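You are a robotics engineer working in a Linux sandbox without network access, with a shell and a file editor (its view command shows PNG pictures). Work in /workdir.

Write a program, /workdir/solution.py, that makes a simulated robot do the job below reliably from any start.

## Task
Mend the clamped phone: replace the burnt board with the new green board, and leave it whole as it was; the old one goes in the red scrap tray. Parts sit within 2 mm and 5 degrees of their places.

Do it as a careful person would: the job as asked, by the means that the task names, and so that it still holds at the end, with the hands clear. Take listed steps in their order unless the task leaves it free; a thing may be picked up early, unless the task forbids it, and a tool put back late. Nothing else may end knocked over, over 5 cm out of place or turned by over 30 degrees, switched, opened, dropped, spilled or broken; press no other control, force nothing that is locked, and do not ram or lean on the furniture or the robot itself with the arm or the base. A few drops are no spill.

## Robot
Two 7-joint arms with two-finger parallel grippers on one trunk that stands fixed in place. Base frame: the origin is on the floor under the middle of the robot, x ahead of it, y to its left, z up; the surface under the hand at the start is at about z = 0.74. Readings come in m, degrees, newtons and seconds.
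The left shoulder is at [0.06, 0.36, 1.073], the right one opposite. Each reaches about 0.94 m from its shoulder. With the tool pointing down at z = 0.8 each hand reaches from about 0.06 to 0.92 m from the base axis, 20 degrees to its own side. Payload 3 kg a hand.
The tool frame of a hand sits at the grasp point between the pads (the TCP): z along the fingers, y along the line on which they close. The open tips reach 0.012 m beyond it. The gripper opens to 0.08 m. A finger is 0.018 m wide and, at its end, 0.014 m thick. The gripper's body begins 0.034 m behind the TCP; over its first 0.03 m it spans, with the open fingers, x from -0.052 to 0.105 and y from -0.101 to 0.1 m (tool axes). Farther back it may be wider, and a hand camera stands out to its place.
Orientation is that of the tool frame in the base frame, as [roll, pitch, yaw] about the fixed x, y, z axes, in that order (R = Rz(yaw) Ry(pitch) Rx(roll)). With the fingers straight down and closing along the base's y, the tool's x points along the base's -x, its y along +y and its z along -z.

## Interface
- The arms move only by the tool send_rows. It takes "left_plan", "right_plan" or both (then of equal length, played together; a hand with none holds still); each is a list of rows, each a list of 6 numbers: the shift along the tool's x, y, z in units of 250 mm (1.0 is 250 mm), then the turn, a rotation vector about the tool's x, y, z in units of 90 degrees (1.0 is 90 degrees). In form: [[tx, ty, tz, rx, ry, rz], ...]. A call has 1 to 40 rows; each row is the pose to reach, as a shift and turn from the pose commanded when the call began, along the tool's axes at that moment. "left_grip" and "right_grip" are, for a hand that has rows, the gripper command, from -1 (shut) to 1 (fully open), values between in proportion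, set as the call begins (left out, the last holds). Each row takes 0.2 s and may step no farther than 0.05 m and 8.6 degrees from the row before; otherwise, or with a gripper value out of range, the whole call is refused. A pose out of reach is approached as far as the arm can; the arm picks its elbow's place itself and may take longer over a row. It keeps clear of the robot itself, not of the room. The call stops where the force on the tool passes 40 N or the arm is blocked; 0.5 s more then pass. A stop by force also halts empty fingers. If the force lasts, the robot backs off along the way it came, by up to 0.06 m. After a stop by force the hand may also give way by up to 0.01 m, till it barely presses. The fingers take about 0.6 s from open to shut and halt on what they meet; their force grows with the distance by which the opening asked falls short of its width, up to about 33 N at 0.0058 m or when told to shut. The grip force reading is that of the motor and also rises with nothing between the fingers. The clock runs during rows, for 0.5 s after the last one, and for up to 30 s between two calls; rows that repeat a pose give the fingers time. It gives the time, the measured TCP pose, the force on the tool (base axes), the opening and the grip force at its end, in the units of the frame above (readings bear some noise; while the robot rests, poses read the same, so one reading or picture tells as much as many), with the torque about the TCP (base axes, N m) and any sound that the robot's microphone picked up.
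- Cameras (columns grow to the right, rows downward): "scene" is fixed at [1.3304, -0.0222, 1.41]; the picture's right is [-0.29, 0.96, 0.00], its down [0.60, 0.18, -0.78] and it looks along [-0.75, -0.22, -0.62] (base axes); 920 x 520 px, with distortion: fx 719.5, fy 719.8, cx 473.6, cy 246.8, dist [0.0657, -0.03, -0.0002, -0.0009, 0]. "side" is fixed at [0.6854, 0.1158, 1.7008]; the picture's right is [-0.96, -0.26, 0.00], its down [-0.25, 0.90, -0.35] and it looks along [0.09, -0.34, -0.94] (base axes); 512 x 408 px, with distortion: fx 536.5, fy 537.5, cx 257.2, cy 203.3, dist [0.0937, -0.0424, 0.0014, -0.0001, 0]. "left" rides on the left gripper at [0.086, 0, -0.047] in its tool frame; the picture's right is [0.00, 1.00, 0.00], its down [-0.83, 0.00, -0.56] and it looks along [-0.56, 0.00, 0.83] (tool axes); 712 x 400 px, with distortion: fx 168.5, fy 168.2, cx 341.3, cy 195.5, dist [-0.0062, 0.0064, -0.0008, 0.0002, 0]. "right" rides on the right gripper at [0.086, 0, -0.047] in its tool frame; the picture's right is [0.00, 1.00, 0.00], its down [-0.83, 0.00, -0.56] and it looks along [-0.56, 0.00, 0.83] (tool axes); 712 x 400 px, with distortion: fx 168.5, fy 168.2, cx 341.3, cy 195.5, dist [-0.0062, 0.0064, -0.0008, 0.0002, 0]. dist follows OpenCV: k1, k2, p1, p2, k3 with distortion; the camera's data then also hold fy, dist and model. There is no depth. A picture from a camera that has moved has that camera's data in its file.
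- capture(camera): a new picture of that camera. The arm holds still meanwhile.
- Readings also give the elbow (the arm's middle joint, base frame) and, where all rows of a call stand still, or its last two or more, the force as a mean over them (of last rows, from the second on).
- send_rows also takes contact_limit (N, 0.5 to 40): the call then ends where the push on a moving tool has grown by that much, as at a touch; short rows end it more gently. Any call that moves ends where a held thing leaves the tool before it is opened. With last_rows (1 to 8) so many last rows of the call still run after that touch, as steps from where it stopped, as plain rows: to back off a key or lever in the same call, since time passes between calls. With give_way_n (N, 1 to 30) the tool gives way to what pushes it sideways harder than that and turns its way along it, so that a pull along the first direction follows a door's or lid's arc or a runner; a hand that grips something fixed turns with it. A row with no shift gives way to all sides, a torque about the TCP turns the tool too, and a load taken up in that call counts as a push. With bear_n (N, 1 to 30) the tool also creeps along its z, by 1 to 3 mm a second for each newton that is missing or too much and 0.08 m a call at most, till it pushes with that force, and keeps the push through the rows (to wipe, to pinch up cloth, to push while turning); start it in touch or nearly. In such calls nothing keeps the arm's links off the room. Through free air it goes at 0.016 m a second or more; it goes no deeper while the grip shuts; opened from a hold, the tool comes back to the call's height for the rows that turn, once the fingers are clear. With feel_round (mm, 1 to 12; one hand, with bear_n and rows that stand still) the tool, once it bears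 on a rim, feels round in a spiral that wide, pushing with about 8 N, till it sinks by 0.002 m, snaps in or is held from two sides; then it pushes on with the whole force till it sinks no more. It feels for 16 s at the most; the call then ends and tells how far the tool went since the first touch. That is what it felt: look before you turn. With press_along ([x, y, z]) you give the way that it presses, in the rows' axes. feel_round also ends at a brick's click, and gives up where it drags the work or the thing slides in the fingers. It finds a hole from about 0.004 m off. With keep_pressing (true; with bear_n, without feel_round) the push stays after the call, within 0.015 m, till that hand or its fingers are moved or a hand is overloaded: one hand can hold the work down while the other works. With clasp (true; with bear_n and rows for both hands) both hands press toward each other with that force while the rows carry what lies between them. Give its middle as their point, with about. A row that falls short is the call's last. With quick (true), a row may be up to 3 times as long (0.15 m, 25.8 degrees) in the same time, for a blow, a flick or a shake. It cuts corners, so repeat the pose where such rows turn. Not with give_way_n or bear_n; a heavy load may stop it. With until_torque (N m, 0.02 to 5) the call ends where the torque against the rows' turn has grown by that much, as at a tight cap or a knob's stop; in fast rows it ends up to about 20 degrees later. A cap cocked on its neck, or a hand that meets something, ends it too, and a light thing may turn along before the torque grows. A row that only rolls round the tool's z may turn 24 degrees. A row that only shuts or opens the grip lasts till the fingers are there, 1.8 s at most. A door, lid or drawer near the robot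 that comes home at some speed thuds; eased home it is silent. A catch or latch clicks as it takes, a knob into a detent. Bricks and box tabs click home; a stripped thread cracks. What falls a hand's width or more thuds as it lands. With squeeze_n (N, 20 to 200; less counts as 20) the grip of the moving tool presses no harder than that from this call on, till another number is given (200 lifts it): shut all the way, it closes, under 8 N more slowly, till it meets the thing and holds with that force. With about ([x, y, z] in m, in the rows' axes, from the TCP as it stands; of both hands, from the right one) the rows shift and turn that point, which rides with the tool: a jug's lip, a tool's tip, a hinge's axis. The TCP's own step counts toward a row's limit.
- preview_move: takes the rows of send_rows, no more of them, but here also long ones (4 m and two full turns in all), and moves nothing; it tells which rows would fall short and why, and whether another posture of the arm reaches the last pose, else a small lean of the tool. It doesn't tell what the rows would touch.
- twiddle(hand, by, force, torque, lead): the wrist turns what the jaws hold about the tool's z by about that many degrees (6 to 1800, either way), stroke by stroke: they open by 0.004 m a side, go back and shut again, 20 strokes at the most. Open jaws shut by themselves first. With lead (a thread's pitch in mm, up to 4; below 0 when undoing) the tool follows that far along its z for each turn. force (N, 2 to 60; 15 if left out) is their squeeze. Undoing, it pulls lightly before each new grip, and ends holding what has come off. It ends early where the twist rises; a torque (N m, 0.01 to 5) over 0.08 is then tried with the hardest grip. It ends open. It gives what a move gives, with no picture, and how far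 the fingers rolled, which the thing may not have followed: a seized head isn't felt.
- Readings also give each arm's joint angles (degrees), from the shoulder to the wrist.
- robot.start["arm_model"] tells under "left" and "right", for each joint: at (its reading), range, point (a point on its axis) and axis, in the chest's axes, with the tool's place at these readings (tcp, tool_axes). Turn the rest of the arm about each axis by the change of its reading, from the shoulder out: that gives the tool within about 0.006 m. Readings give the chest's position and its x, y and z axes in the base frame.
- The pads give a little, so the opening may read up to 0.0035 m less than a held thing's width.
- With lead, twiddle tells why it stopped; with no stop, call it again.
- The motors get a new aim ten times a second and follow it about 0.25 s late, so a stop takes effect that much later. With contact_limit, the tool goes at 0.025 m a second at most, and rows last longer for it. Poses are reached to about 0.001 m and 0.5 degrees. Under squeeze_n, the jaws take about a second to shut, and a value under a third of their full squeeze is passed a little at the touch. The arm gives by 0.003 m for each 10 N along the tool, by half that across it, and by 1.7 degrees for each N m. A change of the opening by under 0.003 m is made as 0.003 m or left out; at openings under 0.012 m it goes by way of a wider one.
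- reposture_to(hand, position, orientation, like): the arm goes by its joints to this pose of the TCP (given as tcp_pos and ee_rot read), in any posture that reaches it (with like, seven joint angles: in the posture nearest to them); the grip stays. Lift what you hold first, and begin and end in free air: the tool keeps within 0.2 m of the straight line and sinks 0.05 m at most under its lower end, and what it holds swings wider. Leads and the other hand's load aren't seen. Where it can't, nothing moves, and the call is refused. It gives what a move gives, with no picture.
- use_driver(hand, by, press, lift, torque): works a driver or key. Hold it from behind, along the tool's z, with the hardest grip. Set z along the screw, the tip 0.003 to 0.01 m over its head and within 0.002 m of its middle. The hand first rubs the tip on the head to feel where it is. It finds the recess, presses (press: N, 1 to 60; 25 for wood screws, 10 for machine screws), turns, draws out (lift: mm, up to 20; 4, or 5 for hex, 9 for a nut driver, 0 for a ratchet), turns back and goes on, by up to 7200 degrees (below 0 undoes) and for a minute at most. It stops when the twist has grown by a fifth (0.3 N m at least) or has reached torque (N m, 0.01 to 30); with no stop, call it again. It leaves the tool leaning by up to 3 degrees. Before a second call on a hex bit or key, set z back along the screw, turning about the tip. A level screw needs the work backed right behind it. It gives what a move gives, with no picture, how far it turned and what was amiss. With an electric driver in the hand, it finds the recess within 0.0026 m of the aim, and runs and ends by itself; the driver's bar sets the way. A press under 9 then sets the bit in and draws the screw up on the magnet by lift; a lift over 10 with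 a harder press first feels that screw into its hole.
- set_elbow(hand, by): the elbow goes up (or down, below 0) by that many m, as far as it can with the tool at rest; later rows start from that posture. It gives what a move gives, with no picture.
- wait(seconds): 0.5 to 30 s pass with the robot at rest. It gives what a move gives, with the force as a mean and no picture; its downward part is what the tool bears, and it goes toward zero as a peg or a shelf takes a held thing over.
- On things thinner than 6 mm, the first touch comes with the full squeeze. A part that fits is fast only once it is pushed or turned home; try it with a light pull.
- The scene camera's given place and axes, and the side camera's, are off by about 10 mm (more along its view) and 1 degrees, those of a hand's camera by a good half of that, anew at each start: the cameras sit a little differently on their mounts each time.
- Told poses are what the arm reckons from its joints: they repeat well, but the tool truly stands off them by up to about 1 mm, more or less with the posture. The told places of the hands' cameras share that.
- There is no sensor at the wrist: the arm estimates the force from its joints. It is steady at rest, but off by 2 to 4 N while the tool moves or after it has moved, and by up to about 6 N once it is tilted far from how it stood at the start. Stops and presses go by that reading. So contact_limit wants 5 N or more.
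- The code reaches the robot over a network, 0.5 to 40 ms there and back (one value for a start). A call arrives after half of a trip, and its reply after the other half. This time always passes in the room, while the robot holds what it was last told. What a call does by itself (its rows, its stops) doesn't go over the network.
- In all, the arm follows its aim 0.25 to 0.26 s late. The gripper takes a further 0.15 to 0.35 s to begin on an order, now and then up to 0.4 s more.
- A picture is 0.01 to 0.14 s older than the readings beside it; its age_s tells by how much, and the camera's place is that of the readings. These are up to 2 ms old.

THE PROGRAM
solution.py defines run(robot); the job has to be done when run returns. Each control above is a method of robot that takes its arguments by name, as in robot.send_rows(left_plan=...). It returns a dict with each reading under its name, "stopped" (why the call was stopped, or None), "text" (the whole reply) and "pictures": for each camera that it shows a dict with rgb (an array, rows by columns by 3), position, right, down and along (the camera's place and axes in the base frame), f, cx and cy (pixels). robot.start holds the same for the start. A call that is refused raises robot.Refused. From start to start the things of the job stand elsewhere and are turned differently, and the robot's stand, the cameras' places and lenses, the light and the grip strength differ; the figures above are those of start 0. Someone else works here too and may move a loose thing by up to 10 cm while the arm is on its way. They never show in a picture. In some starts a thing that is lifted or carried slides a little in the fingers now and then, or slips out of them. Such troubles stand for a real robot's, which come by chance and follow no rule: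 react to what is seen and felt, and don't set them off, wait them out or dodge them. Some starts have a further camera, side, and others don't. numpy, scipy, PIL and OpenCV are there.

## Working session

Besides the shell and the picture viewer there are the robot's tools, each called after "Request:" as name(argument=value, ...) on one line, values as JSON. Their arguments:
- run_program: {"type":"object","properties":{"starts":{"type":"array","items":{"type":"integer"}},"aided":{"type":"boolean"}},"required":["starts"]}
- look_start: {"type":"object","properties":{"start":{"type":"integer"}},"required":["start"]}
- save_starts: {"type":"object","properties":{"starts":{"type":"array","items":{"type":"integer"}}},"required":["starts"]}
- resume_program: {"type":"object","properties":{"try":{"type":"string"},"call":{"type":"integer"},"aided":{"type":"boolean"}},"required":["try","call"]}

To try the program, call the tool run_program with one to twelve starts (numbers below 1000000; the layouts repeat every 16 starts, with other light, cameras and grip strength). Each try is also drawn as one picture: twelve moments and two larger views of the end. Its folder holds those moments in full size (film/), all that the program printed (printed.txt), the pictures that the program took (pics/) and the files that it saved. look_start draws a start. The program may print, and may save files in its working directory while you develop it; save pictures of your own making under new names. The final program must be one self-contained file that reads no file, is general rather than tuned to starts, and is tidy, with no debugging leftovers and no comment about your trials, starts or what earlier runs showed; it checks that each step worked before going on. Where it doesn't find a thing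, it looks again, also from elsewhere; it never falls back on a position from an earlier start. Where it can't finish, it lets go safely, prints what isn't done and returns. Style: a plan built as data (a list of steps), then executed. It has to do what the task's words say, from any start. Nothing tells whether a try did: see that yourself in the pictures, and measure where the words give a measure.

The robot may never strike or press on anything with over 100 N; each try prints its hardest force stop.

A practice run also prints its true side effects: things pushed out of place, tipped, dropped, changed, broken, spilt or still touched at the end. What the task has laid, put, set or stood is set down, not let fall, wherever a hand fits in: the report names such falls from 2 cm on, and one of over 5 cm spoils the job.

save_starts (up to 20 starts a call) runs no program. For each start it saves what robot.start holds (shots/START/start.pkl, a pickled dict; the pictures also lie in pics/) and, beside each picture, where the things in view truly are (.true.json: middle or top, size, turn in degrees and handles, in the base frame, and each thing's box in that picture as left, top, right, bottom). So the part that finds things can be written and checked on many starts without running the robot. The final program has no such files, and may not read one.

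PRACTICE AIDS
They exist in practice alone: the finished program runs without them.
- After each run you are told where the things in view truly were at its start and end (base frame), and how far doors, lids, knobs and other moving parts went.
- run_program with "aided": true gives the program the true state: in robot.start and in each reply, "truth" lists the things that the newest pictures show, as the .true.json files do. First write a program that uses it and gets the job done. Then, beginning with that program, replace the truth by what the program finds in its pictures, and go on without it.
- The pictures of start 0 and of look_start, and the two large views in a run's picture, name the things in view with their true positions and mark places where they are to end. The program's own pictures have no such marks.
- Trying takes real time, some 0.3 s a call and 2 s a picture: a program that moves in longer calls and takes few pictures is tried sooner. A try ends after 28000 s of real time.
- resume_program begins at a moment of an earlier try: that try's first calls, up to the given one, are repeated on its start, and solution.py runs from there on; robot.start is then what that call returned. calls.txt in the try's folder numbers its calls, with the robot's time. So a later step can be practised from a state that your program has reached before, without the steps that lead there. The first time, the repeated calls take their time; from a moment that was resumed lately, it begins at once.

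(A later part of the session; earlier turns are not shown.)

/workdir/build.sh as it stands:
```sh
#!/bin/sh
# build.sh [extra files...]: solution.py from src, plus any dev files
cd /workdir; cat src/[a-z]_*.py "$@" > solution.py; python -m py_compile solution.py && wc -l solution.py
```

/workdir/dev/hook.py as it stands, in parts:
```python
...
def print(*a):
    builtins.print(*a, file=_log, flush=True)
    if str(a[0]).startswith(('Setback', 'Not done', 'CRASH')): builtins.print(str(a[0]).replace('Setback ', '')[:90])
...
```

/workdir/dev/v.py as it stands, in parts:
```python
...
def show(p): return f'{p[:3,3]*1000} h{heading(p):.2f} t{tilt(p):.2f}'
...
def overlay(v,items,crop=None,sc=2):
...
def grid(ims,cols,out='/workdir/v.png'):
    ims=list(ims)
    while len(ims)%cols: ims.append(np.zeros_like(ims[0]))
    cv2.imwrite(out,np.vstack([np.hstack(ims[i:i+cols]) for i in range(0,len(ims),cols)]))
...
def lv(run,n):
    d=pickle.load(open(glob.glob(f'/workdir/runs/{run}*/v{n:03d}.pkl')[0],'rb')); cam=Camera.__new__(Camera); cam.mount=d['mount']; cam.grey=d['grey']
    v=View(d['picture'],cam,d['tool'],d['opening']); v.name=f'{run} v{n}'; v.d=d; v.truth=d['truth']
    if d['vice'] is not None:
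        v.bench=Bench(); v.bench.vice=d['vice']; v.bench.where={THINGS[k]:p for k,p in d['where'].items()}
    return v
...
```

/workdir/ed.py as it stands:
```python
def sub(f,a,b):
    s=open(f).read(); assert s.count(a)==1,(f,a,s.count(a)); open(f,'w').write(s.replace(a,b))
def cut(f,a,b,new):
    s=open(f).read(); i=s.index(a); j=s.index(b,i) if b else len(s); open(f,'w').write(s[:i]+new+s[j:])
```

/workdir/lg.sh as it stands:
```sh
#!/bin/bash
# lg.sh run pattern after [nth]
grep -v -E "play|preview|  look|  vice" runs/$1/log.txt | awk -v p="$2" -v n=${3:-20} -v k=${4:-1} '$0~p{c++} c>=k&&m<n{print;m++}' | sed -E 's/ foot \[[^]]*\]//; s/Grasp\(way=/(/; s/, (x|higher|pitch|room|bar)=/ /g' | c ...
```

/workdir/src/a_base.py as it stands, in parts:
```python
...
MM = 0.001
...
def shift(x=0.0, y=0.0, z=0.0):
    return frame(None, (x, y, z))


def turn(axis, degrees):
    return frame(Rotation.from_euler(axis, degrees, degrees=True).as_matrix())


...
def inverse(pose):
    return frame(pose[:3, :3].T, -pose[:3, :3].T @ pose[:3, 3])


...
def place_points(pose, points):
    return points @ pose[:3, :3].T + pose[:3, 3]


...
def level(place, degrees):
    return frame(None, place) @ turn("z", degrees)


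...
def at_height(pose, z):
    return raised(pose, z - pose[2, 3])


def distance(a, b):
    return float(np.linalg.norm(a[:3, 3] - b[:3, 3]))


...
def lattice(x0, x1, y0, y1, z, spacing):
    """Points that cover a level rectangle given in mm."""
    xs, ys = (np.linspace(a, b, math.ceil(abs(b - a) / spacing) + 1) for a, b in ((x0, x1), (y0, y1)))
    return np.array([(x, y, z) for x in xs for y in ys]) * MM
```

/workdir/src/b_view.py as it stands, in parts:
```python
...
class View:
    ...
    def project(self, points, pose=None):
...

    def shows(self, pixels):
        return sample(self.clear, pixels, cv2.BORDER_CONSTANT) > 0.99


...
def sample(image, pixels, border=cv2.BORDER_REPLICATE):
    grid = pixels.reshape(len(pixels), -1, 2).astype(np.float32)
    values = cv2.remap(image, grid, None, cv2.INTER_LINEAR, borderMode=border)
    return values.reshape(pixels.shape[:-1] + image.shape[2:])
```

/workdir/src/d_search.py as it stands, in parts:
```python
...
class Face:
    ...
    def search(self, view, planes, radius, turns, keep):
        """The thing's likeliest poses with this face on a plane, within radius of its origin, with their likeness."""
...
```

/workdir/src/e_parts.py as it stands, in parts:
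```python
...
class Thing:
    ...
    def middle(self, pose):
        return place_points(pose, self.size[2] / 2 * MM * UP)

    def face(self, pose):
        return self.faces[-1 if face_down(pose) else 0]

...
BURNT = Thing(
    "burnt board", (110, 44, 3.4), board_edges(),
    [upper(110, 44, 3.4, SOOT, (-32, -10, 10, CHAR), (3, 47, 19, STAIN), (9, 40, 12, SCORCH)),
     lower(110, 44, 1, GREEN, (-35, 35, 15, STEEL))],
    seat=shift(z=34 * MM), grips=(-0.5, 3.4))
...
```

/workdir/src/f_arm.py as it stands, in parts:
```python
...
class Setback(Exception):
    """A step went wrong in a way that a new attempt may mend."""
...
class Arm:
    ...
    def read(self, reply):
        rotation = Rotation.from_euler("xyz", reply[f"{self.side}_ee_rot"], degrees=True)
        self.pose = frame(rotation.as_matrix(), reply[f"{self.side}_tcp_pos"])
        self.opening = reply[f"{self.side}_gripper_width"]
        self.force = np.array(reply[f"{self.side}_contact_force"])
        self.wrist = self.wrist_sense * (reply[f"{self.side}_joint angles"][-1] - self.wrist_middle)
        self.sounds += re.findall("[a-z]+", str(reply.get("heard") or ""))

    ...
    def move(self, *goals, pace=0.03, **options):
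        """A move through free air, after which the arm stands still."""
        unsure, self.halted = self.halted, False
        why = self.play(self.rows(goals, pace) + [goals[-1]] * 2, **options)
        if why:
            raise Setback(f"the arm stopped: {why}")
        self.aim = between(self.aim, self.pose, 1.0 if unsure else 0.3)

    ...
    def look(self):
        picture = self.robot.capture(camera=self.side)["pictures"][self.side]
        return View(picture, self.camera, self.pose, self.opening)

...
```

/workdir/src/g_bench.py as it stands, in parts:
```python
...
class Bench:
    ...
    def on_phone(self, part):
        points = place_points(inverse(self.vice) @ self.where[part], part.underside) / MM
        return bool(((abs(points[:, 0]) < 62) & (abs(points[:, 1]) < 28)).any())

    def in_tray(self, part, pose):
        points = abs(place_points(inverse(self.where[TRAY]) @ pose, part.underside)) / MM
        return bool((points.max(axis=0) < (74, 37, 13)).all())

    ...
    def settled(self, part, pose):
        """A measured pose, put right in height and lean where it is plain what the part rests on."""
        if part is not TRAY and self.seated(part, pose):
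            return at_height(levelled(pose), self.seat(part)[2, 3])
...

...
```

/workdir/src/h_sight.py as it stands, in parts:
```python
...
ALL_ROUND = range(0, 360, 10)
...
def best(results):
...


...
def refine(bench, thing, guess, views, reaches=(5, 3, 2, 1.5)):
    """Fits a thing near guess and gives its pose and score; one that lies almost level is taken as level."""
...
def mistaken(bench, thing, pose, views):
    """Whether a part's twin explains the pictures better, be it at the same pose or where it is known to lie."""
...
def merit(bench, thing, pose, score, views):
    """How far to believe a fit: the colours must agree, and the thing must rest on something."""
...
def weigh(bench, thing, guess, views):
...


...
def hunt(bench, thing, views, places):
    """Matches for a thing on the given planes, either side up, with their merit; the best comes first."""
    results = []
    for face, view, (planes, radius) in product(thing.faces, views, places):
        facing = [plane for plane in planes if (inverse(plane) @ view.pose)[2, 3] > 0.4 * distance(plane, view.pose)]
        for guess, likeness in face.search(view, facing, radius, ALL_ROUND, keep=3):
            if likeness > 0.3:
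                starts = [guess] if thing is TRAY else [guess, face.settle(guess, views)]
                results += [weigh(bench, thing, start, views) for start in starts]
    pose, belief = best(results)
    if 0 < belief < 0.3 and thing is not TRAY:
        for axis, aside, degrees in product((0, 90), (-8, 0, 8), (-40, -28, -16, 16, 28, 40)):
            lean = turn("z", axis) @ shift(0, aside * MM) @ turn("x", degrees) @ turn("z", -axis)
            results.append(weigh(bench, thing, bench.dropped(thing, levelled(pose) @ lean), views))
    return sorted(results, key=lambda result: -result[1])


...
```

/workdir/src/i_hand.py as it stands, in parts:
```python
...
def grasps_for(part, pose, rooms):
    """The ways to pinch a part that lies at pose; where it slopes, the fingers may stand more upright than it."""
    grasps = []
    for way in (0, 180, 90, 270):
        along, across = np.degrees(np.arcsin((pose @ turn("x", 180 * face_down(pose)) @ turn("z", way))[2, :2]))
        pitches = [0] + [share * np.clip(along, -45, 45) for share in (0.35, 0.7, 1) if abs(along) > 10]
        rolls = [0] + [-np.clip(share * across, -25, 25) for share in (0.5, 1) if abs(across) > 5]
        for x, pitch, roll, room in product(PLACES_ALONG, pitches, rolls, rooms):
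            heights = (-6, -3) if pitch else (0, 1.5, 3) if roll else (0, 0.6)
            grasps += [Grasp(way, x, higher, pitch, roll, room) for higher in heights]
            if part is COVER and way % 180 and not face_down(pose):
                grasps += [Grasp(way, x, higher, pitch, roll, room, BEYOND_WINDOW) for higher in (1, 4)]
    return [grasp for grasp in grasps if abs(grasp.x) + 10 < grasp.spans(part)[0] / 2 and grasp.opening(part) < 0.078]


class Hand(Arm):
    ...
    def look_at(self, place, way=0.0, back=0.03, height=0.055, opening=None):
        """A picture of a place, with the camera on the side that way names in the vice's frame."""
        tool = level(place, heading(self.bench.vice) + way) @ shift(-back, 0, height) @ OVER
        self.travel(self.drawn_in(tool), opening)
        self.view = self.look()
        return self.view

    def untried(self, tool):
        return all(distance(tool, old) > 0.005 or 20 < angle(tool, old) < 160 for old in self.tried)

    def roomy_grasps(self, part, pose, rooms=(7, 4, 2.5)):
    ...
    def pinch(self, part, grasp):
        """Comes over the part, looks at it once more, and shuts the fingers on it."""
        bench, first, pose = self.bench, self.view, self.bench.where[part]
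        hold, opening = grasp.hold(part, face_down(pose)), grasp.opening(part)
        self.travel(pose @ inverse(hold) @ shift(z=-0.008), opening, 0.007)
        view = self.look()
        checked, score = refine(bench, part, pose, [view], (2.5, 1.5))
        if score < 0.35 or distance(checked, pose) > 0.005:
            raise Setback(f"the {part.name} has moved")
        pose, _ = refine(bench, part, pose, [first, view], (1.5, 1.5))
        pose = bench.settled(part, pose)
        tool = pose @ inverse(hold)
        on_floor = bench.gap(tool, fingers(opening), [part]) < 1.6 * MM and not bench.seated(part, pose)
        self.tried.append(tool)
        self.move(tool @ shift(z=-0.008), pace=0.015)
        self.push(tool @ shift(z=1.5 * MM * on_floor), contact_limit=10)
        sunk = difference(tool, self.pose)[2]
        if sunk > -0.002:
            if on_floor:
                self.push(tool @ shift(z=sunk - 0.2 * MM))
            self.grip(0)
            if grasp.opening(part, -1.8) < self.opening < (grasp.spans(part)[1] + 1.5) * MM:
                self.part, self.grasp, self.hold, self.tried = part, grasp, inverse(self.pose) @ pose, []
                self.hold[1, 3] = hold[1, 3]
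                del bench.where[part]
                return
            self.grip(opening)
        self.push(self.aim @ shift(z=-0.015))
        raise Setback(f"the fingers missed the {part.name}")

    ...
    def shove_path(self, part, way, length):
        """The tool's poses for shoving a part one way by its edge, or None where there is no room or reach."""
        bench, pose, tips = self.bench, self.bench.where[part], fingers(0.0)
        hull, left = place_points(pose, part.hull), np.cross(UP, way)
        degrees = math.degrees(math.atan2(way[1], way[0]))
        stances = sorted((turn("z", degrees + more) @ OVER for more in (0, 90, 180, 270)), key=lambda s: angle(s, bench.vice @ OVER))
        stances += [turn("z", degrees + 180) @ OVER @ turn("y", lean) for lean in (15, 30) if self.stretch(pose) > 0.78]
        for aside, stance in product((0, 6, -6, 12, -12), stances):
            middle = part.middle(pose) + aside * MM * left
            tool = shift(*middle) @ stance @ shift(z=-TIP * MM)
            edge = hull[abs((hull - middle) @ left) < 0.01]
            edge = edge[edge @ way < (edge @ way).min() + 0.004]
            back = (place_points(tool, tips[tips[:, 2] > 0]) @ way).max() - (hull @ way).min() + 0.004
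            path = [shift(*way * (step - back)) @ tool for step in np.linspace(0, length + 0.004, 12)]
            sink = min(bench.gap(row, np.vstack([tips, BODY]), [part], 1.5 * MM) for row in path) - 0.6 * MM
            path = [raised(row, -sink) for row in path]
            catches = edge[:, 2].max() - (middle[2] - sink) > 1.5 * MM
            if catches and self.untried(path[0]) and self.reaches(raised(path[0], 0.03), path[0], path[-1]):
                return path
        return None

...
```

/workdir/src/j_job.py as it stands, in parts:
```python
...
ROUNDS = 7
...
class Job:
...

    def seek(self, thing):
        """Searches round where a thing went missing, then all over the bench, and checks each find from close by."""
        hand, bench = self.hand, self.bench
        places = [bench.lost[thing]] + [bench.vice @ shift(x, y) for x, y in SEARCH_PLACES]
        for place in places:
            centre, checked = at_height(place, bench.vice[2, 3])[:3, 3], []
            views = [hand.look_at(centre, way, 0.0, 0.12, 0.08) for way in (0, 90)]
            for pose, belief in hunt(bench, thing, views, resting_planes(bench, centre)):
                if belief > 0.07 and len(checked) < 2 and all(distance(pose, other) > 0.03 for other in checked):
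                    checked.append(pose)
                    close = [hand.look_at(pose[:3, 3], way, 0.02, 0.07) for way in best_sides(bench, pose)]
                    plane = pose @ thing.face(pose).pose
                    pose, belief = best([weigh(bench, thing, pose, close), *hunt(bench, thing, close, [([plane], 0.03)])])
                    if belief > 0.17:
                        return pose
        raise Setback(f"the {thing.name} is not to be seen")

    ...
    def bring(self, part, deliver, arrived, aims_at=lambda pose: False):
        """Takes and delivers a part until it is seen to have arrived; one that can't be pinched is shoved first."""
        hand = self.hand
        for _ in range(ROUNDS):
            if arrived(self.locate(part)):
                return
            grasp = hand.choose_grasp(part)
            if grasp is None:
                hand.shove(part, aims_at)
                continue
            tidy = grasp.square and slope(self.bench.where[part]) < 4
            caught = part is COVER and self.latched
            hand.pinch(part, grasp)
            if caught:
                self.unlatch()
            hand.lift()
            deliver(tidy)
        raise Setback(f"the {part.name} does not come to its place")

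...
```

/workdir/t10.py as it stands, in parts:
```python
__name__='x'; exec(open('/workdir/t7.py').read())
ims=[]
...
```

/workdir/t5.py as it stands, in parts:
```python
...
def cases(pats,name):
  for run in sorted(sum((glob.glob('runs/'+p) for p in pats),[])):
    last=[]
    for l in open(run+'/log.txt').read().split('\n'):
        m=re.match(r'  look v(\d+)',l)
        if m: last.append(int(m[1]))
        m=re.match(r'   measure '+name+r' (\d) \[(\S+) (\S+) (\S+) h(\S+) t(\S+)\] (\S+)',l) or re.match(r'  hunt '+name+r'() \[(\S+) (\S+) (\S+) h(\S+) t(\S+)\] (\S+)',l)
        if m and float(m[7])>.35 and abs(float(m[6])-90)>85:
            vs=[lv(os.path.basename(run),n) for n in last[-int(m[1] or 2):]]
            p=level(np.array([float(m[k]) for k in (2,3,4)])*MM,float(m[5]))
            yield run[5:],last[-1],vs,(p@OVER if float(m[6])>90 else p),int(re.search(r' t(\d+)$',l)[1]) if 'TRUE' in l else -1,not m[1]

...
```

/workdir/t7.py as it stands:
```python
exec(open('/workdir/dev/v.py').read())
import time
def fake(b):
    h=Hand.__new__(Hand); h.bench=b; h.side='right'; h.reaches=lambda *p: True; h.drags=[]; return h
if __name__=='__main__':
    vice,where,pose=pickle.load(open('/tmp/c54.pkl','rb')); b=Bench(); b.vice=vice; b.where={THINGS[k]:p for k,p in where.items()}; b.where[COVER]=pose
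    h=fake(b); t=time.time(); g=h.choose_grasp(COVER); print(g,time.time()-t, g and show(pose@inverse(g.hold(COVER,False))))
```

View /workdir/v.png

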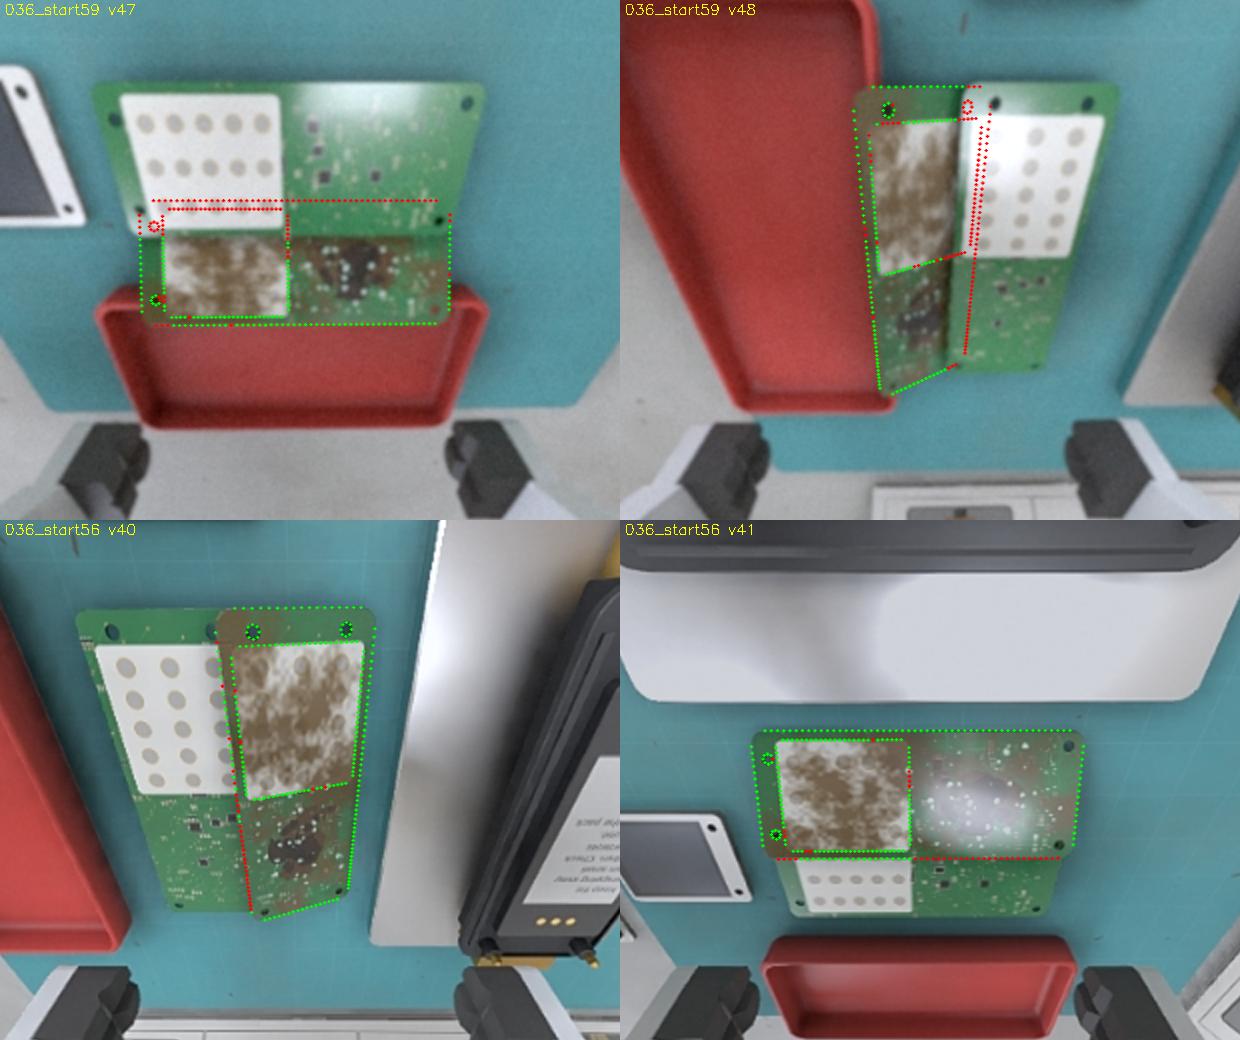

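```bash
cd /workdir && python - <<'EOF'
exec(open('ed.py').read())
sub('src/i_hand.py','''(0, 1.5, 3) if roll''','''(0, 1.2) if roll''')
sub('src/i_hand.py','''        view = self.look()
        checked, score = refine(bench, part, pose, [view], (2.5, 1.5))
        if score < 0.35 or distance(checked, pose) > 0.005:
            raise Setback(f"the {part.name} has moved")
''','''        view = self.look()
        self.tried.append(pose @ inverse(hold))
        checked, score = refine(bench, part, pose, [view], (2.5, 1.5))
        if view.faces(pose @ part.face(pose).pose) and (score < 0.35 or distance(checked, pose) > 0.005):
            raise Setback(f"the {part.name} has moved")
''')
sub('src/i_hand.py','''        self.tried.append(tool)
        self.move(tool @ shift(z=-0.008), pace=0.015)''','''        self.move(tool @ shift(z=-0.008), pace=0.015)''')
sub('src/b_view.py','''    def shows(self, pixels):''','''    def faces(self, plane):
        """Whether the camera looks at the x-y plane of a pose from well above it."""
        return (inverse(plane) @ self.pose)[2, 3] > 0.4 * distance(plane, self.pose)

    def shows(self, pixels):''')
sub('src/h_sight.py','''        facing = [plane for plane in planes if (inverse(plane) @ view.pose)[2, 3] > 0.4 * distance(plane, view.pose)]
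        for guess, likeness in face.search(view, facing, radius, ALL_ROUND, keep=3):''','''        for guess, likeness in face.search(view, filter(view.faces, planes), radius, ALL_ROUND, keep=3):''')
sub('src/i_hand.py','(middle[2] - sink) > 1.5 * MM','(middle[2] - sink) > 0.8 * MM')
sub('src/g_bench.py','(74, 37, 13)','(74, 37, 16.2)')
sub('src/j_job.py','''    def seek(self, thing):''','''    def look_round(self, centre):
        """Two wide pictures of a place on the bench, and the place itself."""
        place = at_height(centre, self.bench.vice[2, 3])[:3, 3]
        return [self.hand.look_at(place, way, 0.0, 0.12, 0.08) for way in (0, 90)], place

    def check_neighbours(self, part, centre):
        """Follows the other loose things round a place where the fingers have been at work."""
        bench, (views, _) = self.bench, self.look_round(centre)
        for thing, old in list(bench.where.items()):
            if thing is not part and distance(old, centre) < 0.16 and not bench.on_phone(thing):
                pose, belief = weigh(bench, thing, old, views)
                if belief < 0.3:
                    pose, belief = best(hunt(bench, thing, views, [([old @ thing.face(old).pose], 0.11)]))
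                if belief > 0.3:
                    bench.where[thing] = bench.settled(thing, pose)

    def seek(self, thing):''')
sub('src/j_job.py','''            centre, checked = at_height(place, bench.vice[2, 3])[:3, 3], []
            views = [hand.look_at(centre, way, 0.0, 0.12, 0.08) for way in (0, 90)]
''','''            (views, centre), checked = self.look_round(place), []
''')
sub('src/j_job.py','''        for _ in range(ROUNDS):
            if arrived''','''        for _ in range(ROUNDS):
            if hand.tried:
                self.check_neighbours(part, hand.tried[-1])
            if arrived''')
EOF
grep -n "tried" src/*.py | cut -c1-170
```

```text
src/i_hand.py:69:    While it holds a part, hold is the part's pose in the tool's frame. tried are the tool's poses at the pinches
src/i_hand.py:77:        self.tried = []
src/i_hand.py:117:    def untried(self, tool):
src/i_hand.py:118:        return all(distance(tool, old) > 0.005 or 20 < angle(tool, old) < 160 for old in self.tried)
src/i_hand.py:125:            if tilt(tool) > 130 and self.stretch(tool @ shift(z=-0.2)) < 0.82 and self.untried(tool):
src/i_hand.py:144:        self.tried.append(pose @ inverse(hold))
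src/i_hand.py:160:                self.part, self.grasp, self.hold, self.tried = part, grasp, inverse(self.pose) @ pose, []
src/i_hand.py:264:            if catches and self.untried(path[0]) and self.reaches(raised(path[0], 0.03), path[0], path[-1]):
src/i_hand.py:286:        self.tried.append(path[0])
src/j_job.py:150:            if hand.tried:
src/j_job.py:151:                self.check_neighbours(part, hand.tried[-1])
```

```bash
cd /workdir && grep -B4 -A1 "the arm stopped: out of reach" runs/037_start59/log.txt | cut -c1-330; ./lg.sh 037_start59 "DROP screen" 12 2; ./build.sh dev/hook.py dev/drops.py
```

```text
    play r 1 to [713.3 -102.8 762.1 h-0.2 t164.7] e 0.1 0.1 -0.1 -0.1 -0.1 0.0 F [1.9 1.  1.4] w 0.0608 j [9, 50, 12, 97, -37, 23, -131] el [0.3469, -0.295, 1.216]  
    play r 5 to [713.3 -102.8 778.1 h-0.2 t164.7] e -0.1 0.4 0.7 -0.1 -0.1 0.0 F [ 1.6  0.8 -0.1] w 0.0608 j [9, 48, 13, 98, -36, 24, -132] el [0.342, -0.2982, 1.226]  
    play r 3 to [713.3 -102.9 792.5 h-0.2 t164.7] e 0.4 -0.4 0.1 -0.1 -0.1 0.0 F [ 1.8  0.3 -0.2] w 0.0608 j [8, 46, 14, 99, -36, 26, -132] el [0.3382, -0.301, 1.234]  
    play r 19 to [716.5 -132.8 803.1 h89.8 t180.0] e 1.5 0.8 1.6 -0.2 1.3 7.8 F [ 1.2  1.3 -0.2] w 0.0608 j [-32, 87, 79, 86, -85, 78, -209] el [0.371, -0.4598, 1.074] right hand out of reach, approached as far as the arm can: row 17 (row 17: joint 7 at its end (1 is at the shoulder); short by 0.003 m and 8.0 degrees) 
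Setback (take the screen out): the arm stopped: out of reach
 REGROUP
DROP screen [756.7 -145.0 785.3 h90.3 t12.8]
Setback (take the screen out): dropped screen
 REGROUP
 SEEK
  hunt screen [754.1 -147.9 753.2 h91.1 t17.2] 0.70 [754.0 -140.8 753.3 h-88.9 t17.2] 0.43 [756.4 -144.2 753.4 h178.0 t22.5] 0.27 TRUE [0.755, -0.147, 0.756] h92 t15
   measure screen 2 [754.2 -147.7 753.6 h91.4 t15.3] 0.91 m 0.61  TRUE [0.755, -0.147, 0.756] h92 t15
  hunt screen [754.2 -147.7 753.6 h91.4 t15.3] 0.61 [754.0 -140.6 753.5 h-88.7 t15.3] 0.37 [753.8 -142.6 759.4 h4.5 t7.9] 0.11 TRUE [0.755, -0.147, 0.756] h92 t15
 GRASP screen way=270.0 higher=-3.0 pitch=-15.2 room=7.0
  in_hand screen 0.2 0.7 -0.6 1.2 0.0 -0.1 0.86 [753.4 -147.2 784.8 h91.4 t14.5] TRUE [0.754, -0.147, 0.787] h92 t15
 SET_DOWN
  in_hand screen -0.2 0.3 -0.9 1.2 0.1 -0.1 0.88 [715.9 -102.4 781.9 h89.6 t1.3] TRUE [0.716, -0.102, 0.785] h90 t2
Setback (take the screen out): the arm stopped: out of reach
1789 solution.py
```

Request:
run_program(starts=[33,34,35,36,37,38,39,40], aided=true)

```text
start 33: the program ran to its end; ended at 571 s after 346 calls; force stops 0; side effects: none; picture: runs/038_start33/film.png
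truly, at the start (base frame, m): new green board middle [0.714, -0.203, 0.758], turned -180.0 degrees; small screen middle [0.836, -0.231, 0.787], turned -180.0 degrees; keypad middle [0.836, -0.175, 0.789], turned -180.0 degrees; rear shell middle [0.836, -0.203, 0.781], turned -180.0 degrees; front cover middle [0.836, -0.203, 0.785], turned -180.0 degrees; scrap top [0.631, -0.203, 0.752], turned -180.0 degrees; red scrap tray middle [0.631, -0.203, 0.757], turned -180.0 degrees; phone vice middle [0.836, -0.203, 0.762], turned -180.0 degrees
truly, at the end (base frame, m): new green board middle [0.837, -0.203, 0.784], turned -180.0 degrees; small screen middle [0.837, -0.231, 0.787], turned -180.0 degrees; keypad middle [0.837, -0.175, 0.789], turned -180.0 degrees; rear shell middle [0.837, -0.203, 0.781], turned -180.0 degrees; front cover middle [0.837, -0.203, 0.785], turned -180.0 degrees; burnt board middle [0.631, -0.201, 0.754], turned -180.0 degrees; scrap top [0.631, -0.203, 0.752], turned -180.0 degrees; red scrap tray middle [0.631, -0.203, 0.757], turned -180.0 degrees; repair leaflet middle [0.865, -0.482, 0.873], turned 180.0 degrees; phone vice middle [0.837, -0.203, 0.762], turned -180.0 degrees; repair job board middle [0.836, -0.213, 0.748], turned -180.0 degrees
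(take the screen out): dropped screen
(fit the screen): dropped screen
(put the cover on): dropped front cover
(put the cover on): dropped front cover

start 34: the program ran to its end; ended at 701 s after 387 calls; force stops 0; side effects: none; picture: runs/038_start34/film.png
truly, at the start (base frame, m): new green board middle [0.714, -0.203, 0.758], turned -180.0 degrees; small screen middle [0.836, -0.231, 0.787], turned -180.0 degrees; keypad middle [0.836, -0.175, 0.789], turned -180.0 degrees; rear shell middle [0.836, -0.203, 0.781], turned -180.0 degrees; front cover middle [0.836, -0.203, 0.785], turned -180.0 degrees; scrap top [0.631, -0.203, 0.752], turned -180.0 degrees; red scrap tray middle [0.631, -0.203, 0.757], turned -180.0 degrees; repair leaflet middle [0.825, -0.477, 0.873], turned -180.0 degrees; phone vice middle [0.836, -0.203, 0.762], turned -180.0 degrees; repair job board middle [0.836, -0.213, 0.748], turned -180.0 degrees
truly, at the end (base frame, m): new green board middle [0.837, -0.203, 0.784], turned -180.0 degrees; small screen middle [0.837, -0.231, 0.787], turned -180.0 degrees; keypad middle [0.837, -0.175, 0.789], turned -180.0 degrees; rear shell middle [0.836, -0.203, 0.781], turned -180.0 degrees; front cover middle [0.836, -0.203, 0.785], turned -180.0 degrees; burnt board middle [0.632, -0.201, 0.754], turned -180.0 degrees; scrap top [0.631, -0.203, 0.752], turned -180.0 degrees; red scrap tray middle [0.631, -0.203, 0.757], turned -180.0 degrees; repair leaflet middle [0.825, -0.477, 0.873], turned -180.0 degrees; phone vice middle [0.836, -0.203, 0.762], turned -180.0 degrees; repair job board middle [0.836, -0.213, 0.748], turned -180.0 degrees
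(take the cover off): dropped front cover
(take the cover off): dropped front cover
(take the screen out): dropped screen
(put the burnt board in the scrap tray): dropped burnt board

start 35: the program ran to its end; ended at 936 s after 487 calls; force stops 0; side effects: none; picture: runs/038_start35/film.png
truly, at the start (base frame, m): new green board middle [0.714, -0.203, 0.758], turned -180.0 degrees; small screen middle [0.836, -0.231, 0.787], turned -180.0 degrees; keypad middle [0.836, -0.175, 0.789], turned -180.0 degrees; rear shell middle [0.836, -0.203, 0.781], turned -180.0 degrees; front cover middle [0.836, -0.203, 0.785], turned -180.0 degrees; scrap top [0.631, -0.203, 0.752], turned -180.0 degrees; red scrap tray middle [0.631, -0.203, 0.757], turned -180.0 degrees
truly, at the end (base frame, m): new green board middle [0.836, -0.203, 0.784], turned 180.0 degrees; small screen middle [0.836, -0.23, 0.787], turned 180.0 degrees; keypad middle [0.836, -0.175, 0.789], turned 180.0 degrees; rear shell middle [0.836, -0.203, 0.781], turned -180.0 degrees; front cover middle [0.836, -0.203, 0.785], turned 180.0 degrees; burnt board middle [0.632, -0.201, 0.754], turned -179.0 degrees; scrap top [0.631, -0.203, 0.752], turned -180.0 degrees; red scrap tray middle [0.631, -0.203, 0.757], turned -180.0 degrees; repair leaflet middle [0.828, -0.484, 0.873], turned -180.0 degrees; phone vice middle [0.836, -0.203, 0.762], turned -180.0 degrees; repair job board middle [0.836, -0.213, 0.748], turned -180.0 degrees
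(put the burnt board in the scrap tray): dropped burnt board
(put the burnt board in the scrap tray): dropped burnt board
(fit the new board): dropped new board
(fit the new board): the fingers missed the new board
(fit the new board): dropped new board

start 36: the program ran to its end; ended at 557 s after 339 calls; force stops 0; side effects: none; picture: runs/038_start36/film.png
truly, at the start (base frame, m): new green board middle [0.714, -0.203, 0.758], turned -180.0 degrees; small screen middle [0.836, -0.231, 0.787], turned -180.0 degrees; keypad middle [0.836, -0.175, 0.789], turned -180.0 degrees; rear shell middle [0.836, -0.203, 0.781], turned -180.0 degrees; front cover middle [0.836, -0.203, 0.785], turned -180.0 degrees; scrap top [0.618, -0.197, 0.752], turned -170.0 degrees; red scrap tray middle [0.618, -0.197, 0.757], turned -170.0 degrees; repair leaflet middle [0.83, -0.476, 0.873], turned 178.0 degrees; phone vice middle [0.836, -0.203, 0.762], turned -180.0 degrees; repair job board middle [0.836, -0.213, 0.748], turned -180.0 degrees
truly, at the end (base frame, m): new green board middle [0.833, -0.201, 0.784], turned 178.0 degrees; small screen middle [0.833, -0.229, 0.787], turned 179.0 degrees; keypad middle [0.834, -0.174, 0.789], turned 178.0 degrees; rear shell middle [0.833, -0.201, 0.781], turned 179.0 degrees; front cover middle [0.833, -0.201, 0.785], turned 179.0 degrees; burnt board middle [0.616, -0.195, 0.754], turned -172.0 degrees; scrap top [0.618, -0.197, 0.752], turned -170.0 degrees; red scrap tray middle [0.618, -0.197, 0.757], turned -170.0 degrees; repair leaflet middle [0.83, -0.476, 0.873], turned 178.0 degrees; phone vice middle [0.833, -0.201, 0.762], turned 179.0 degrees; repair job board middle [0.836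, -0.213, 0.748], turned -180.0 degrees
(take the keypad out): dropped keypad
(take the screen out): dropped screen
(fit the new board): dropped new board

start 37: the program ran to its end; ended at 1052 s after 568 calls; force stops 0; side effects: none; picture: runs/038_start37/film.png
truly, at the start (base frame, m): new green board middle [0.714, -0.203, 0.758], turned -180.0 degrees; small screen middle [0.836, -0.231, 0.787], turned -180.0 degrees; keypad middle [0.836, -0.175, 0.789], turned -180.0 degrees; rear shell middle [0.836, -0.203, 0.781], turned -180.0 degrees; front cover middle [0.836, -0.203, 0.785], turned -180.0 degrees; scrap top [0.631, -0.203, 0.752], turned -180.0 degrees; red scrap tray middle [0.631, -0.203, 0.757], turned -180.0 degrees; repair leaflet middle [0.861, -0.479, 0.873], turned -178.0 degrees; phone vice middle [0.836, -0.203, 0.762], turned -180.0 degrees
truly, at the end (base frame, m): new green board middle [0.836, -0.203, 0.784], turned -180.0 degrees; small screen middle [0.836, -0.231, 0.787], turned -180.0 degrees; keypad middle [0.837, -0.175, 0.789], turned 180.0 degrees; rear shell middle [0.836, -0.203, 0.781], turned -180.0 degrees; front cover middle [0.836, -0.203, 0.785], turned 180.0 degrees; burnt board middle [0.632, -0.201, 0.754], turned -180.0 degrees; scrap top [0.631, -0.203, 0.752], turned -180.0 degrees; red scrap tray middle [0.631, -0.203, 0.757], turned -180.0 degrees; repair leaflet middle [0.861, -0.479, 0.873], turned -178.0 degrees; phone vice middle [0.836, -0.203, 0.762], turned -180.0 degrees; repair job board middle [0.836, -0.213, 0.748], turned -180.0 degrees
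(take the cover off): dropped front cover
(take the keypad out): the arm stopped: stopped in row 12 (right hand): the held thing lef
(take the screen out): dropped screen
(take the screen out): dropped screen
(put the burnt board in the scrap tray): the arm stopped: stopped in row 7 (right hand): t
(put the burnt board in the scrap tray): the arm stopped: stopped in row 20 (right hand): 
(put the burnt board in the scrap tray): the arm stopped: stopped in row 6 (right hand): t
(put the burnt board in the scrap tray): dropped burnt board
(put the burnt board in the scrap tray): the arm stopped: stopped in row 8 (right hand): t
(put the burnt board in the scrap tray): dropped burnt board
(put the burnt board in the scrap tray): the fingers missed the burnt board
(fit the screen): the arm stopped: stopped in row 4 (right hand): the held thing left the

start 38: the program ran to its end; ended at 677 s after 378 calls; force stops 0; side effects: none; picture: runs/038_start38/film.png
truly, at the start (base frame, m): new green board middle [0.714, -0.203, 0.758], turned -180.0 degrees; small screen middle [0.836, -0.231, 0.787], turned -180.0 degrees; keypad middle [0.836, -0.175, 0.789], turned -180.0 degrees; rear shell middle [0.836, -0.203, 0.781], turned -180.0 degrees; front cover middle [0.836, -0.203, 0.785], turned -180.0 degrees; scrap top [0.631, -0.203, 0.752], turned -180.0 degrees; red scrap tray middle [0.631, -0.203, 0.757], turned -180.0 degrees
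truly, at the end (base frame, m): new green board middle [0.835, -0.206, 0.784], turned -179.0 degrees; small screen middle [0.835, -0.234, 0.787], turned -179.0 degrees; keypad middle [0.834, -0.178, 0.789], turned -179.0 degrees; rear shell middle [0.835, -0.206, 0.781], turned -179.0 degrees; front cover middle [0.835, -0.206, 0.785], turned -179.0 degrees; burnt board middle [0.631, -0.201, 0.754], turned -180.0 degrees; scrap top [0.631, -0.203, 0.752], turned -180.0 degrees; red scrap tray middle [0.631, -0.203, 0.757], turned -180.0 degrees; repair leaflet middle [0.855, -0.479, 0.873], turned -179.0 degrees; phone vice middle [0.835, -0.206, 0.762], turned -179.0 degrees; repair job board middle [0.836, -0.213, 0.748], turned -180.0 degrees
(take the cover off): dropped front cover
(take the keypad out): dropped keypad
(put the burnt board in the scrap tray): dropped burnt board

start 39: the program ran to its end; ended at 1013 s after 517 calls; force stops 0; side effects: none; picture: runs/038_start39/film.png
truly, at the start (base frame, m): new green board middle [0.714, -0.203, 0.758], turned -180.0 degrees; small screen middle [0.836, -0.231, 0.787], turned -180.0 degrees; keypad middle [0.836, -0.175, 0.789], turned -180.0 degrees; rear shell middle [0.836, -0.203, 0.781], turned -180.0 degrees; front cover middle [0.836, -0.203, 0.785], turned -180.0 degrees; scrap top [0.631, -0.203, 0.752], turned -180.0 degrees; red scrap tray middle [0.631, -0.203, 0.757], turned -180.0 degrees
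truly, at the end (base frame, m): new green board middle [0.836, -0.202, 0.784], turned 180.0 degrees; small screen middle [0.836, -0.231, 0.787], turned 180.0 degrees; keypad middle [0.836, -0.175, 0.789], turned 180.0 degrees; rear shell middle [0.836, -0.203, 0.781], turned 180.0 degrees; front cover middle [0.836, -0.203, 0.785], turned 180.0 degrees; burnt board middle [0.631, -0.201, 0.754], turned 180.0 degrees; scrap top [0.631, -0.203, 0.752], turned -180.0 degrees; red scrap tray middle [0.631, -0.203, 0.757], turned -180.0 degrees; repair leaflet middle [0.837, -0.477, 0.873], turned -179.0 degrees; phone vice middle [0.836, -0.203, 0.762], turned 180.0 degrees; repair job board middle [0.836, -0.213, 0.748], turned -180.0 degrees
(take the cover off): dropped front cover
(take the screen out): dropped screen
(put the burnt board in the scrap tray): dropped burnt board
(put the burnt board in the scrap tray): dropped burnt board
(fit the new board): dropped new board

start 40: the program ran to its end; ended at 1773 s after 478 calls; force stops 0; side effects: none; picture: runs/038_start40/film.png
truly, at the start (base frame, m): new green board middle [0.714, -0.203, 0.758], turned -180.0 degrees; small screen middle [0.836, -0.231, 0.787], turned -180.0 degrees; keypad middle [0.836, -0.175, 0.789], turned -180.0 degrees; rear shell middle [0.836, -0.203, 0.781], turned -180.0 degrees; front cover middle [0.836, -0.203, 0.785], turned -180.0 degrees; scrap top [0.631, -0.203, 0.752], turned -180.0 degrees; red scrap tray middle [0.631, -0.203, 0.757], turned -180.0 degrees
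truly, at the end (base frame, m): new green board middle [0.714, -0.203, 0.758], turned -180.0 degrees; small screen middle [0.716, -0.102, 0.75], turned 180.0 degrees; keypad middle [0.676, -0.023, 0.743], turned -179.0 degrees; rear shell middle [0.835, -0.202, 0.781], turned -180.0 degrees; front cover middle [0.617, 0.076, 0.747], turned 180.0 degrees; burnt board middle [0.776, -0.197, 0.758], turned 2.0 degrees; scrap top [0.631, -0.203, 0.752], turned -180.0 degrees; red scrap tray middle [0.631, -0.203, 0.757], turned -180.0 degrees; repair leaflet middle [0.785, -0.473, 0.873], turned 180.0 degrees; phone vice middle [0.835, -0.202, 0.762], turned -180.0 degrees; repair job board middle [0.836, -0.213, 0.748], turned -180.0 degrees
(take the cover off): dropped front cover
(take the screen out): dropped screen
(put the burnt board in the scrap tray): dropped burnt board
(put the burnt board in the scrap tray): dropped burnt board
(put the burnt board in the scrap tray): the burnt board is not to be seen
(put the burnt board in the scrap tray): the burnt board is not to be seen
(put the burnt board in the scrap tray): the burnt board is not to be seen
(put the burnt board in the scrap tray): the burnt board is not to be seen
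(put the burnt board in the scrap tray): the burnt board is not to be seen
(put the burnt board in the scrap tray): the burnt board is not to be seen
Not done: put the burnt board in the scrap tray; fit the new board; fit the screen; fit th
```

```bash
cd /workdir && ./lg.sh 038_start40 "DROP burnt" 26 | cut -c1-175; echo; ./lg.sh 038_start37 "Done: take the screen" 70 | grep -v -E "hunt|REGROUP|SEEK|measure" | cut -c1-150
```

```text
DROP burnt board [826.2 -203.6 802.8 h89.9 t0.0]
Setback (put the burnt board in the scrap tray): dropped burnt board
 REGROUP
 SEEK
  hunt burnt board [825.4 -202.9 785.4 h90.5 t11.9] 0.45 [825.3 -202.5 795.6 h90.3 t27.2] 0.07 [808.5 -247.5 786.4 h-147.7 t57.7] 0.03 TRUE [0.826, -0.202, 0.788] h91 t11
   measure burnt board 2 [825.3 -203.0 785.3 h90.4 t11.4] 0.84 m 0.42 seat 0.6 10.5 3.3 11.3 -0.8 0.6 TRUE [0.826, -0.202, 0.788] h91 t11
  hunt burnt board [825.3 -203.0 785.3 h90.4 t11.4] 0.42 [824.9 -203.1 789.0 h89.8 t22.6] 0.10 [806.9 -221.5 788.8 h0.1 t12.7] 0.02 TRUE [0.826, -0.202, 0.788] h91 t11
 GRASP burnt board roll=-11.3 room=7.0
  in_hand burnt board 0.8 0.9 0.2 0.6 0.6 0.7 0.81 [824.6 -202.8 808.6 h91.1 t12.5] TRUE [0.825, -0.202, 0.811] h91 t13
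 SET_DOWN
DROP burnt board [817.2 -197.8 808.0 h90.3 t11.9]
Setback (put the burnt board in the scrap tray): dropped burnt board
 REGROUP
 SEEK
  hunt burnt board [908.3 -164.4 794.0 h8.0 t126.3] 0.04 [687.7 -181.9 746.6 h1.4 t12.5] 0.03 [910.2 -163.8 789.6 h-171.6 t134.2] 0.01 TRUE [0.776, -0.197, 0.758] h-88 t159
  hunt burnt board [763.5 -179.3 742.5 h-18.8 t63.0] 0.02 [758.2 -218.2 751.6 h7.6 t31.7] 0.02 [967.8 -152.9 743.2 h-124.5 t132.7] 0.01 TRUE [0.776, -0.197, 0.758] h-88 t159
  hunt burnt board [690.9 -180.3 756.8 h-3.9 t16.9] 0.06 [686.8 -180.0 766.9 h-0.9 t14.5] 0.06 [691.6 -178.4 775.8 h-4.5 t29.2] 0.05 TRUE [0.776, -0.197, 0.758] h-88 t159
  hunt burnt board [777.9 -257.8 797.2 h1.4 t145.5] 0.03 [781.3 -268.5 792.7 h-177.7 t144.1] 0.02 [776.1 -277.6 785.7 h13.7 t172.4] 0.02 TRUE [0.776, -0.197, 0.758] h-88 t159
  hunt burnt board [760.4 -179.7 744.8 h36.7 t64.0] 0.02 [893.6 -262.0 798.4 h-20.1 t117.5] 0.02 [965.0 -243.2 746.3 h56.3 t140.4] 0.02 TRUE [0.776, -0.197, 0.758] h-88 t159
  hunt burnt board [585.3 -218.5 775.9 h178.1 t43.6] 0.02 [586.2 -217.2 775.7 h179.4 t32.3] 0.01 [589.4 -216.4 746.0 h-179.8 t0.0] 0.01 TRUE [0.776, -0.197, 0.758] h-88 t159
  hunt burnt board [698.2 -143.6 780.2 h97.8 t163.2] 0.05 [705.3 -152.4 760.9 h89.2 t167.9] 0.05 [699.9 -146.6 778.6 h-90.0 t157.7] 0.04 TRUE [0.776, -0.197, 0.758] h-88 t159
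  hunt burnt board [959.5 -273.6 749.5 h86.6 t8.3] 0.11 [930.6 -159.9 757.1 h4.3 t10.9] 0.09 [979.0 -157.9 749.0 h179.8 t10.5] 0.08 TRUE [0.776, -0.197, 0.758] h-88 t159
   measure burnt board 2 [959.1 -275.2 750.8 h89.4 t7.0] 0.39 m 0.07  TRUE [0.776, -0.197, 0.758] h-88 t159
  hunt burnt board [937.6 -248.5 753.4 h-5.1 t12.0] 0.05 [962.4 -273.8 747.7 h86.2 t6.1] 0.04 [977.8 -249.9 751.0 h176.1 t7.5] 0.04 TRUE [0.776, -0.197, 0.758] h-88 t159
   measure burnt board 2 [929.5 -160.0 754.8 h3.0 t5.7] 0.32 m 0.05  TRUE [0.776, -0.197, 0.758] h-88 t159
  hunt burnt board [929.5 -160.1 754.8 h3.1 t5.6] 0.05 [933.8 -160.5 756.3 h5.9 t11.3] 0.04 [931.1 -155.9 760.1 h-3.7 t15.1] 0.04 TRUE [0.776, -0.197, 0.758] h-88 t159

Done: take the screen out
 GRASP burnt board room=7.0
  in_hand burnt board -0.5 -0.1 -0.8 0.1 0.0 -0.0 0.81 [836.8 -203.4 802.2 h90.0 t0.1] TRUE [0.837, -0.203, 0.805] h90 t0
 GRASP burnt board None
 SHOVE burnt board
  way [  0. -60.  -0.] [768.8 -135.0 770.1 h90.3 t180.0]
 GRASP burnt board room=7.0
  in_hand burnt board -0.1 -0.4 -0.3 0.1 0.2 -0.0 0.73 [714.6 -278.8 789.6 h90.1 t9.8] TRUE [0.714, -0.279, 0.792] h90 t10
 SET_DOWN
 GRASP burnt board room=7.0
  in_hand burnt board -0.4 -0.3 -0.6 0.0 0.1 0.1 0.75 [549.8 -5.8 779.1 h90.6 t0.1] TRUE [0.55, -0.005, 0.782] h90 t0
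 GRASP burnt board None
 SHOVE burnt board
  way [-0. 30.  0.] [571.9 -134.4 752.9 h0.8 t180.0]
 GRASP burnt board None
 SHOVE burnt board
  way [-0. 30.  0.] [568.7 -100.4 752.9 h90.2 t180.0]
 GRASP burnt board room=7.0
  in_hand burnt board -0.6 -0.3 -0.8 0.1 0.2 0.1 0.8 [567.0 -2.7 779.5 h90.0 t0.2] TRUE [0.567, -0.002, 0.782] h90 t0
DROP burnt board [586.7 -65.9 782.0 h89.9 t0.0]
Setback (put the burnt board in the scrap tray): dropped burnt board
 GRASP burnt board x=-16.0 higher=0.6 room=4.0
```

```bash
cd /workdir && grep -A12 "DROP burnt board \[817" runs/038_start40/log.txt | grep look; cat > t12.py <<'EOF'
__name__='x'; exec(open('/workdir/t7.py').read())
import re
txt=open('/workdir/runs/038_start40/log.txt').read(); txt=txt[txt.index('DROP burnt board [817'):]
ns=[int(x) for x in re.findall(r'look v(\d+)',txt)[:2]]
vs=[lv('038_start40',n) for n in ns]; b=vs[0].bench
c=[]
for s in (1,-1):
  for h in (92,-88):
    p=level((.776,-.197,.758),h)@turn('x',s*159)@shift(z=-.0017)
    r=refine(b,BURNT,p,vs); c.append(r); print(show(r[0]),r[1],BURNT.likeness(r[0],vs),mistaken(b,BURNT,r[0],vs),merit(b,BURNT,*r,vs))
pose=best(c)[0]
grid([overlay(v,[(BURNT.drawing,pose)],(190,40,500,300),2) for v in vs],2)
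EOF
python t12.py
```

```text
  look v045 call 193 t 342.8 [816.9 -197.6 868.7 h89.8 t179.8]
  look v046 call 195 t 347.2 [817.0 -197.1 867.7 h180.0 t179.9]
[ 775.55 -196.81  758.88] h91.95 t158.29 0.9000135646603112 0.5216302871704102 False 0.4225332690317885
[ 775.56 -196.83  758.82] h-88.11 t158.33 0.8688530446573299 0.521201491355896 False 0.3934579314381519
[ 775.56 -196.84  758.82] h91.87 t158.34 0.8811577340212271 0.5212622880935669 False 0.404728344801996
[ 775.54 -196.8   758.88] h-88.05 t158.30 0.8872785329502499 0.5217247009277344 False 0.4107346549807077
```

View /workdir/v.png

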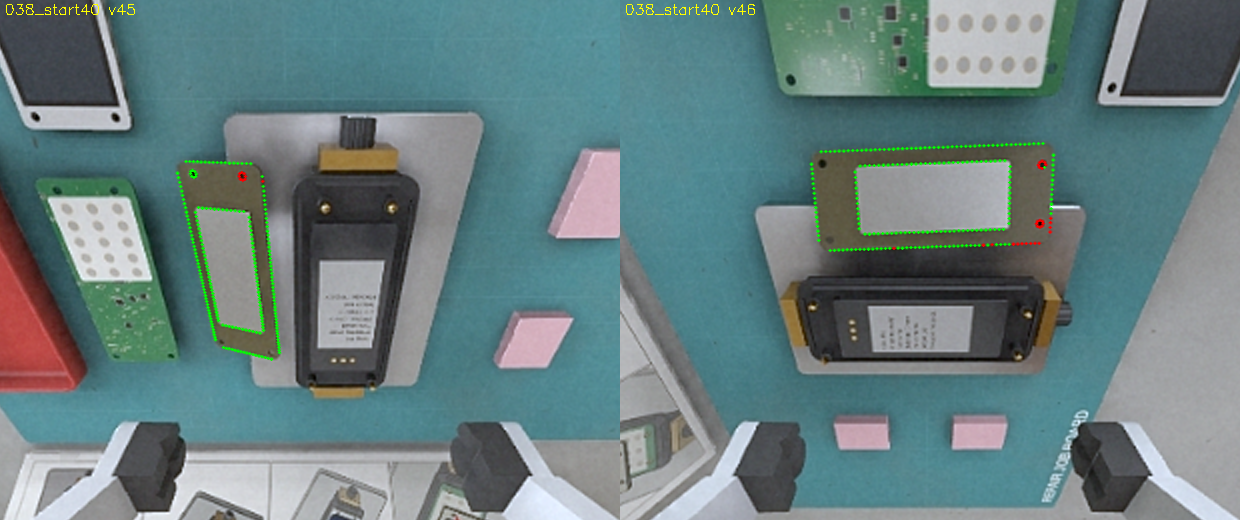

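```bash
cd /workdir && cat >> t12.py <<'EOF'
for v in vs:
    for pts in (lattice(-47,-39,-15,15,1.8,2),lattice(39,47,-15,15,1.8,2),lattice(-25,25,-10,10,0,2)):
        print(sample(v.rgb,v.project(place_points(pose,pts))).mean(axis=0))
EOF
python t12.py | tail -6
```

```text
[0.54 0.5  0.35]
[0.51 0.47 0.35]
[0.87 0.87 0.85]
[0.48 0.45 0.32]
[0.52 0.49 0.41]
[0.92 0.94 0.96]
```

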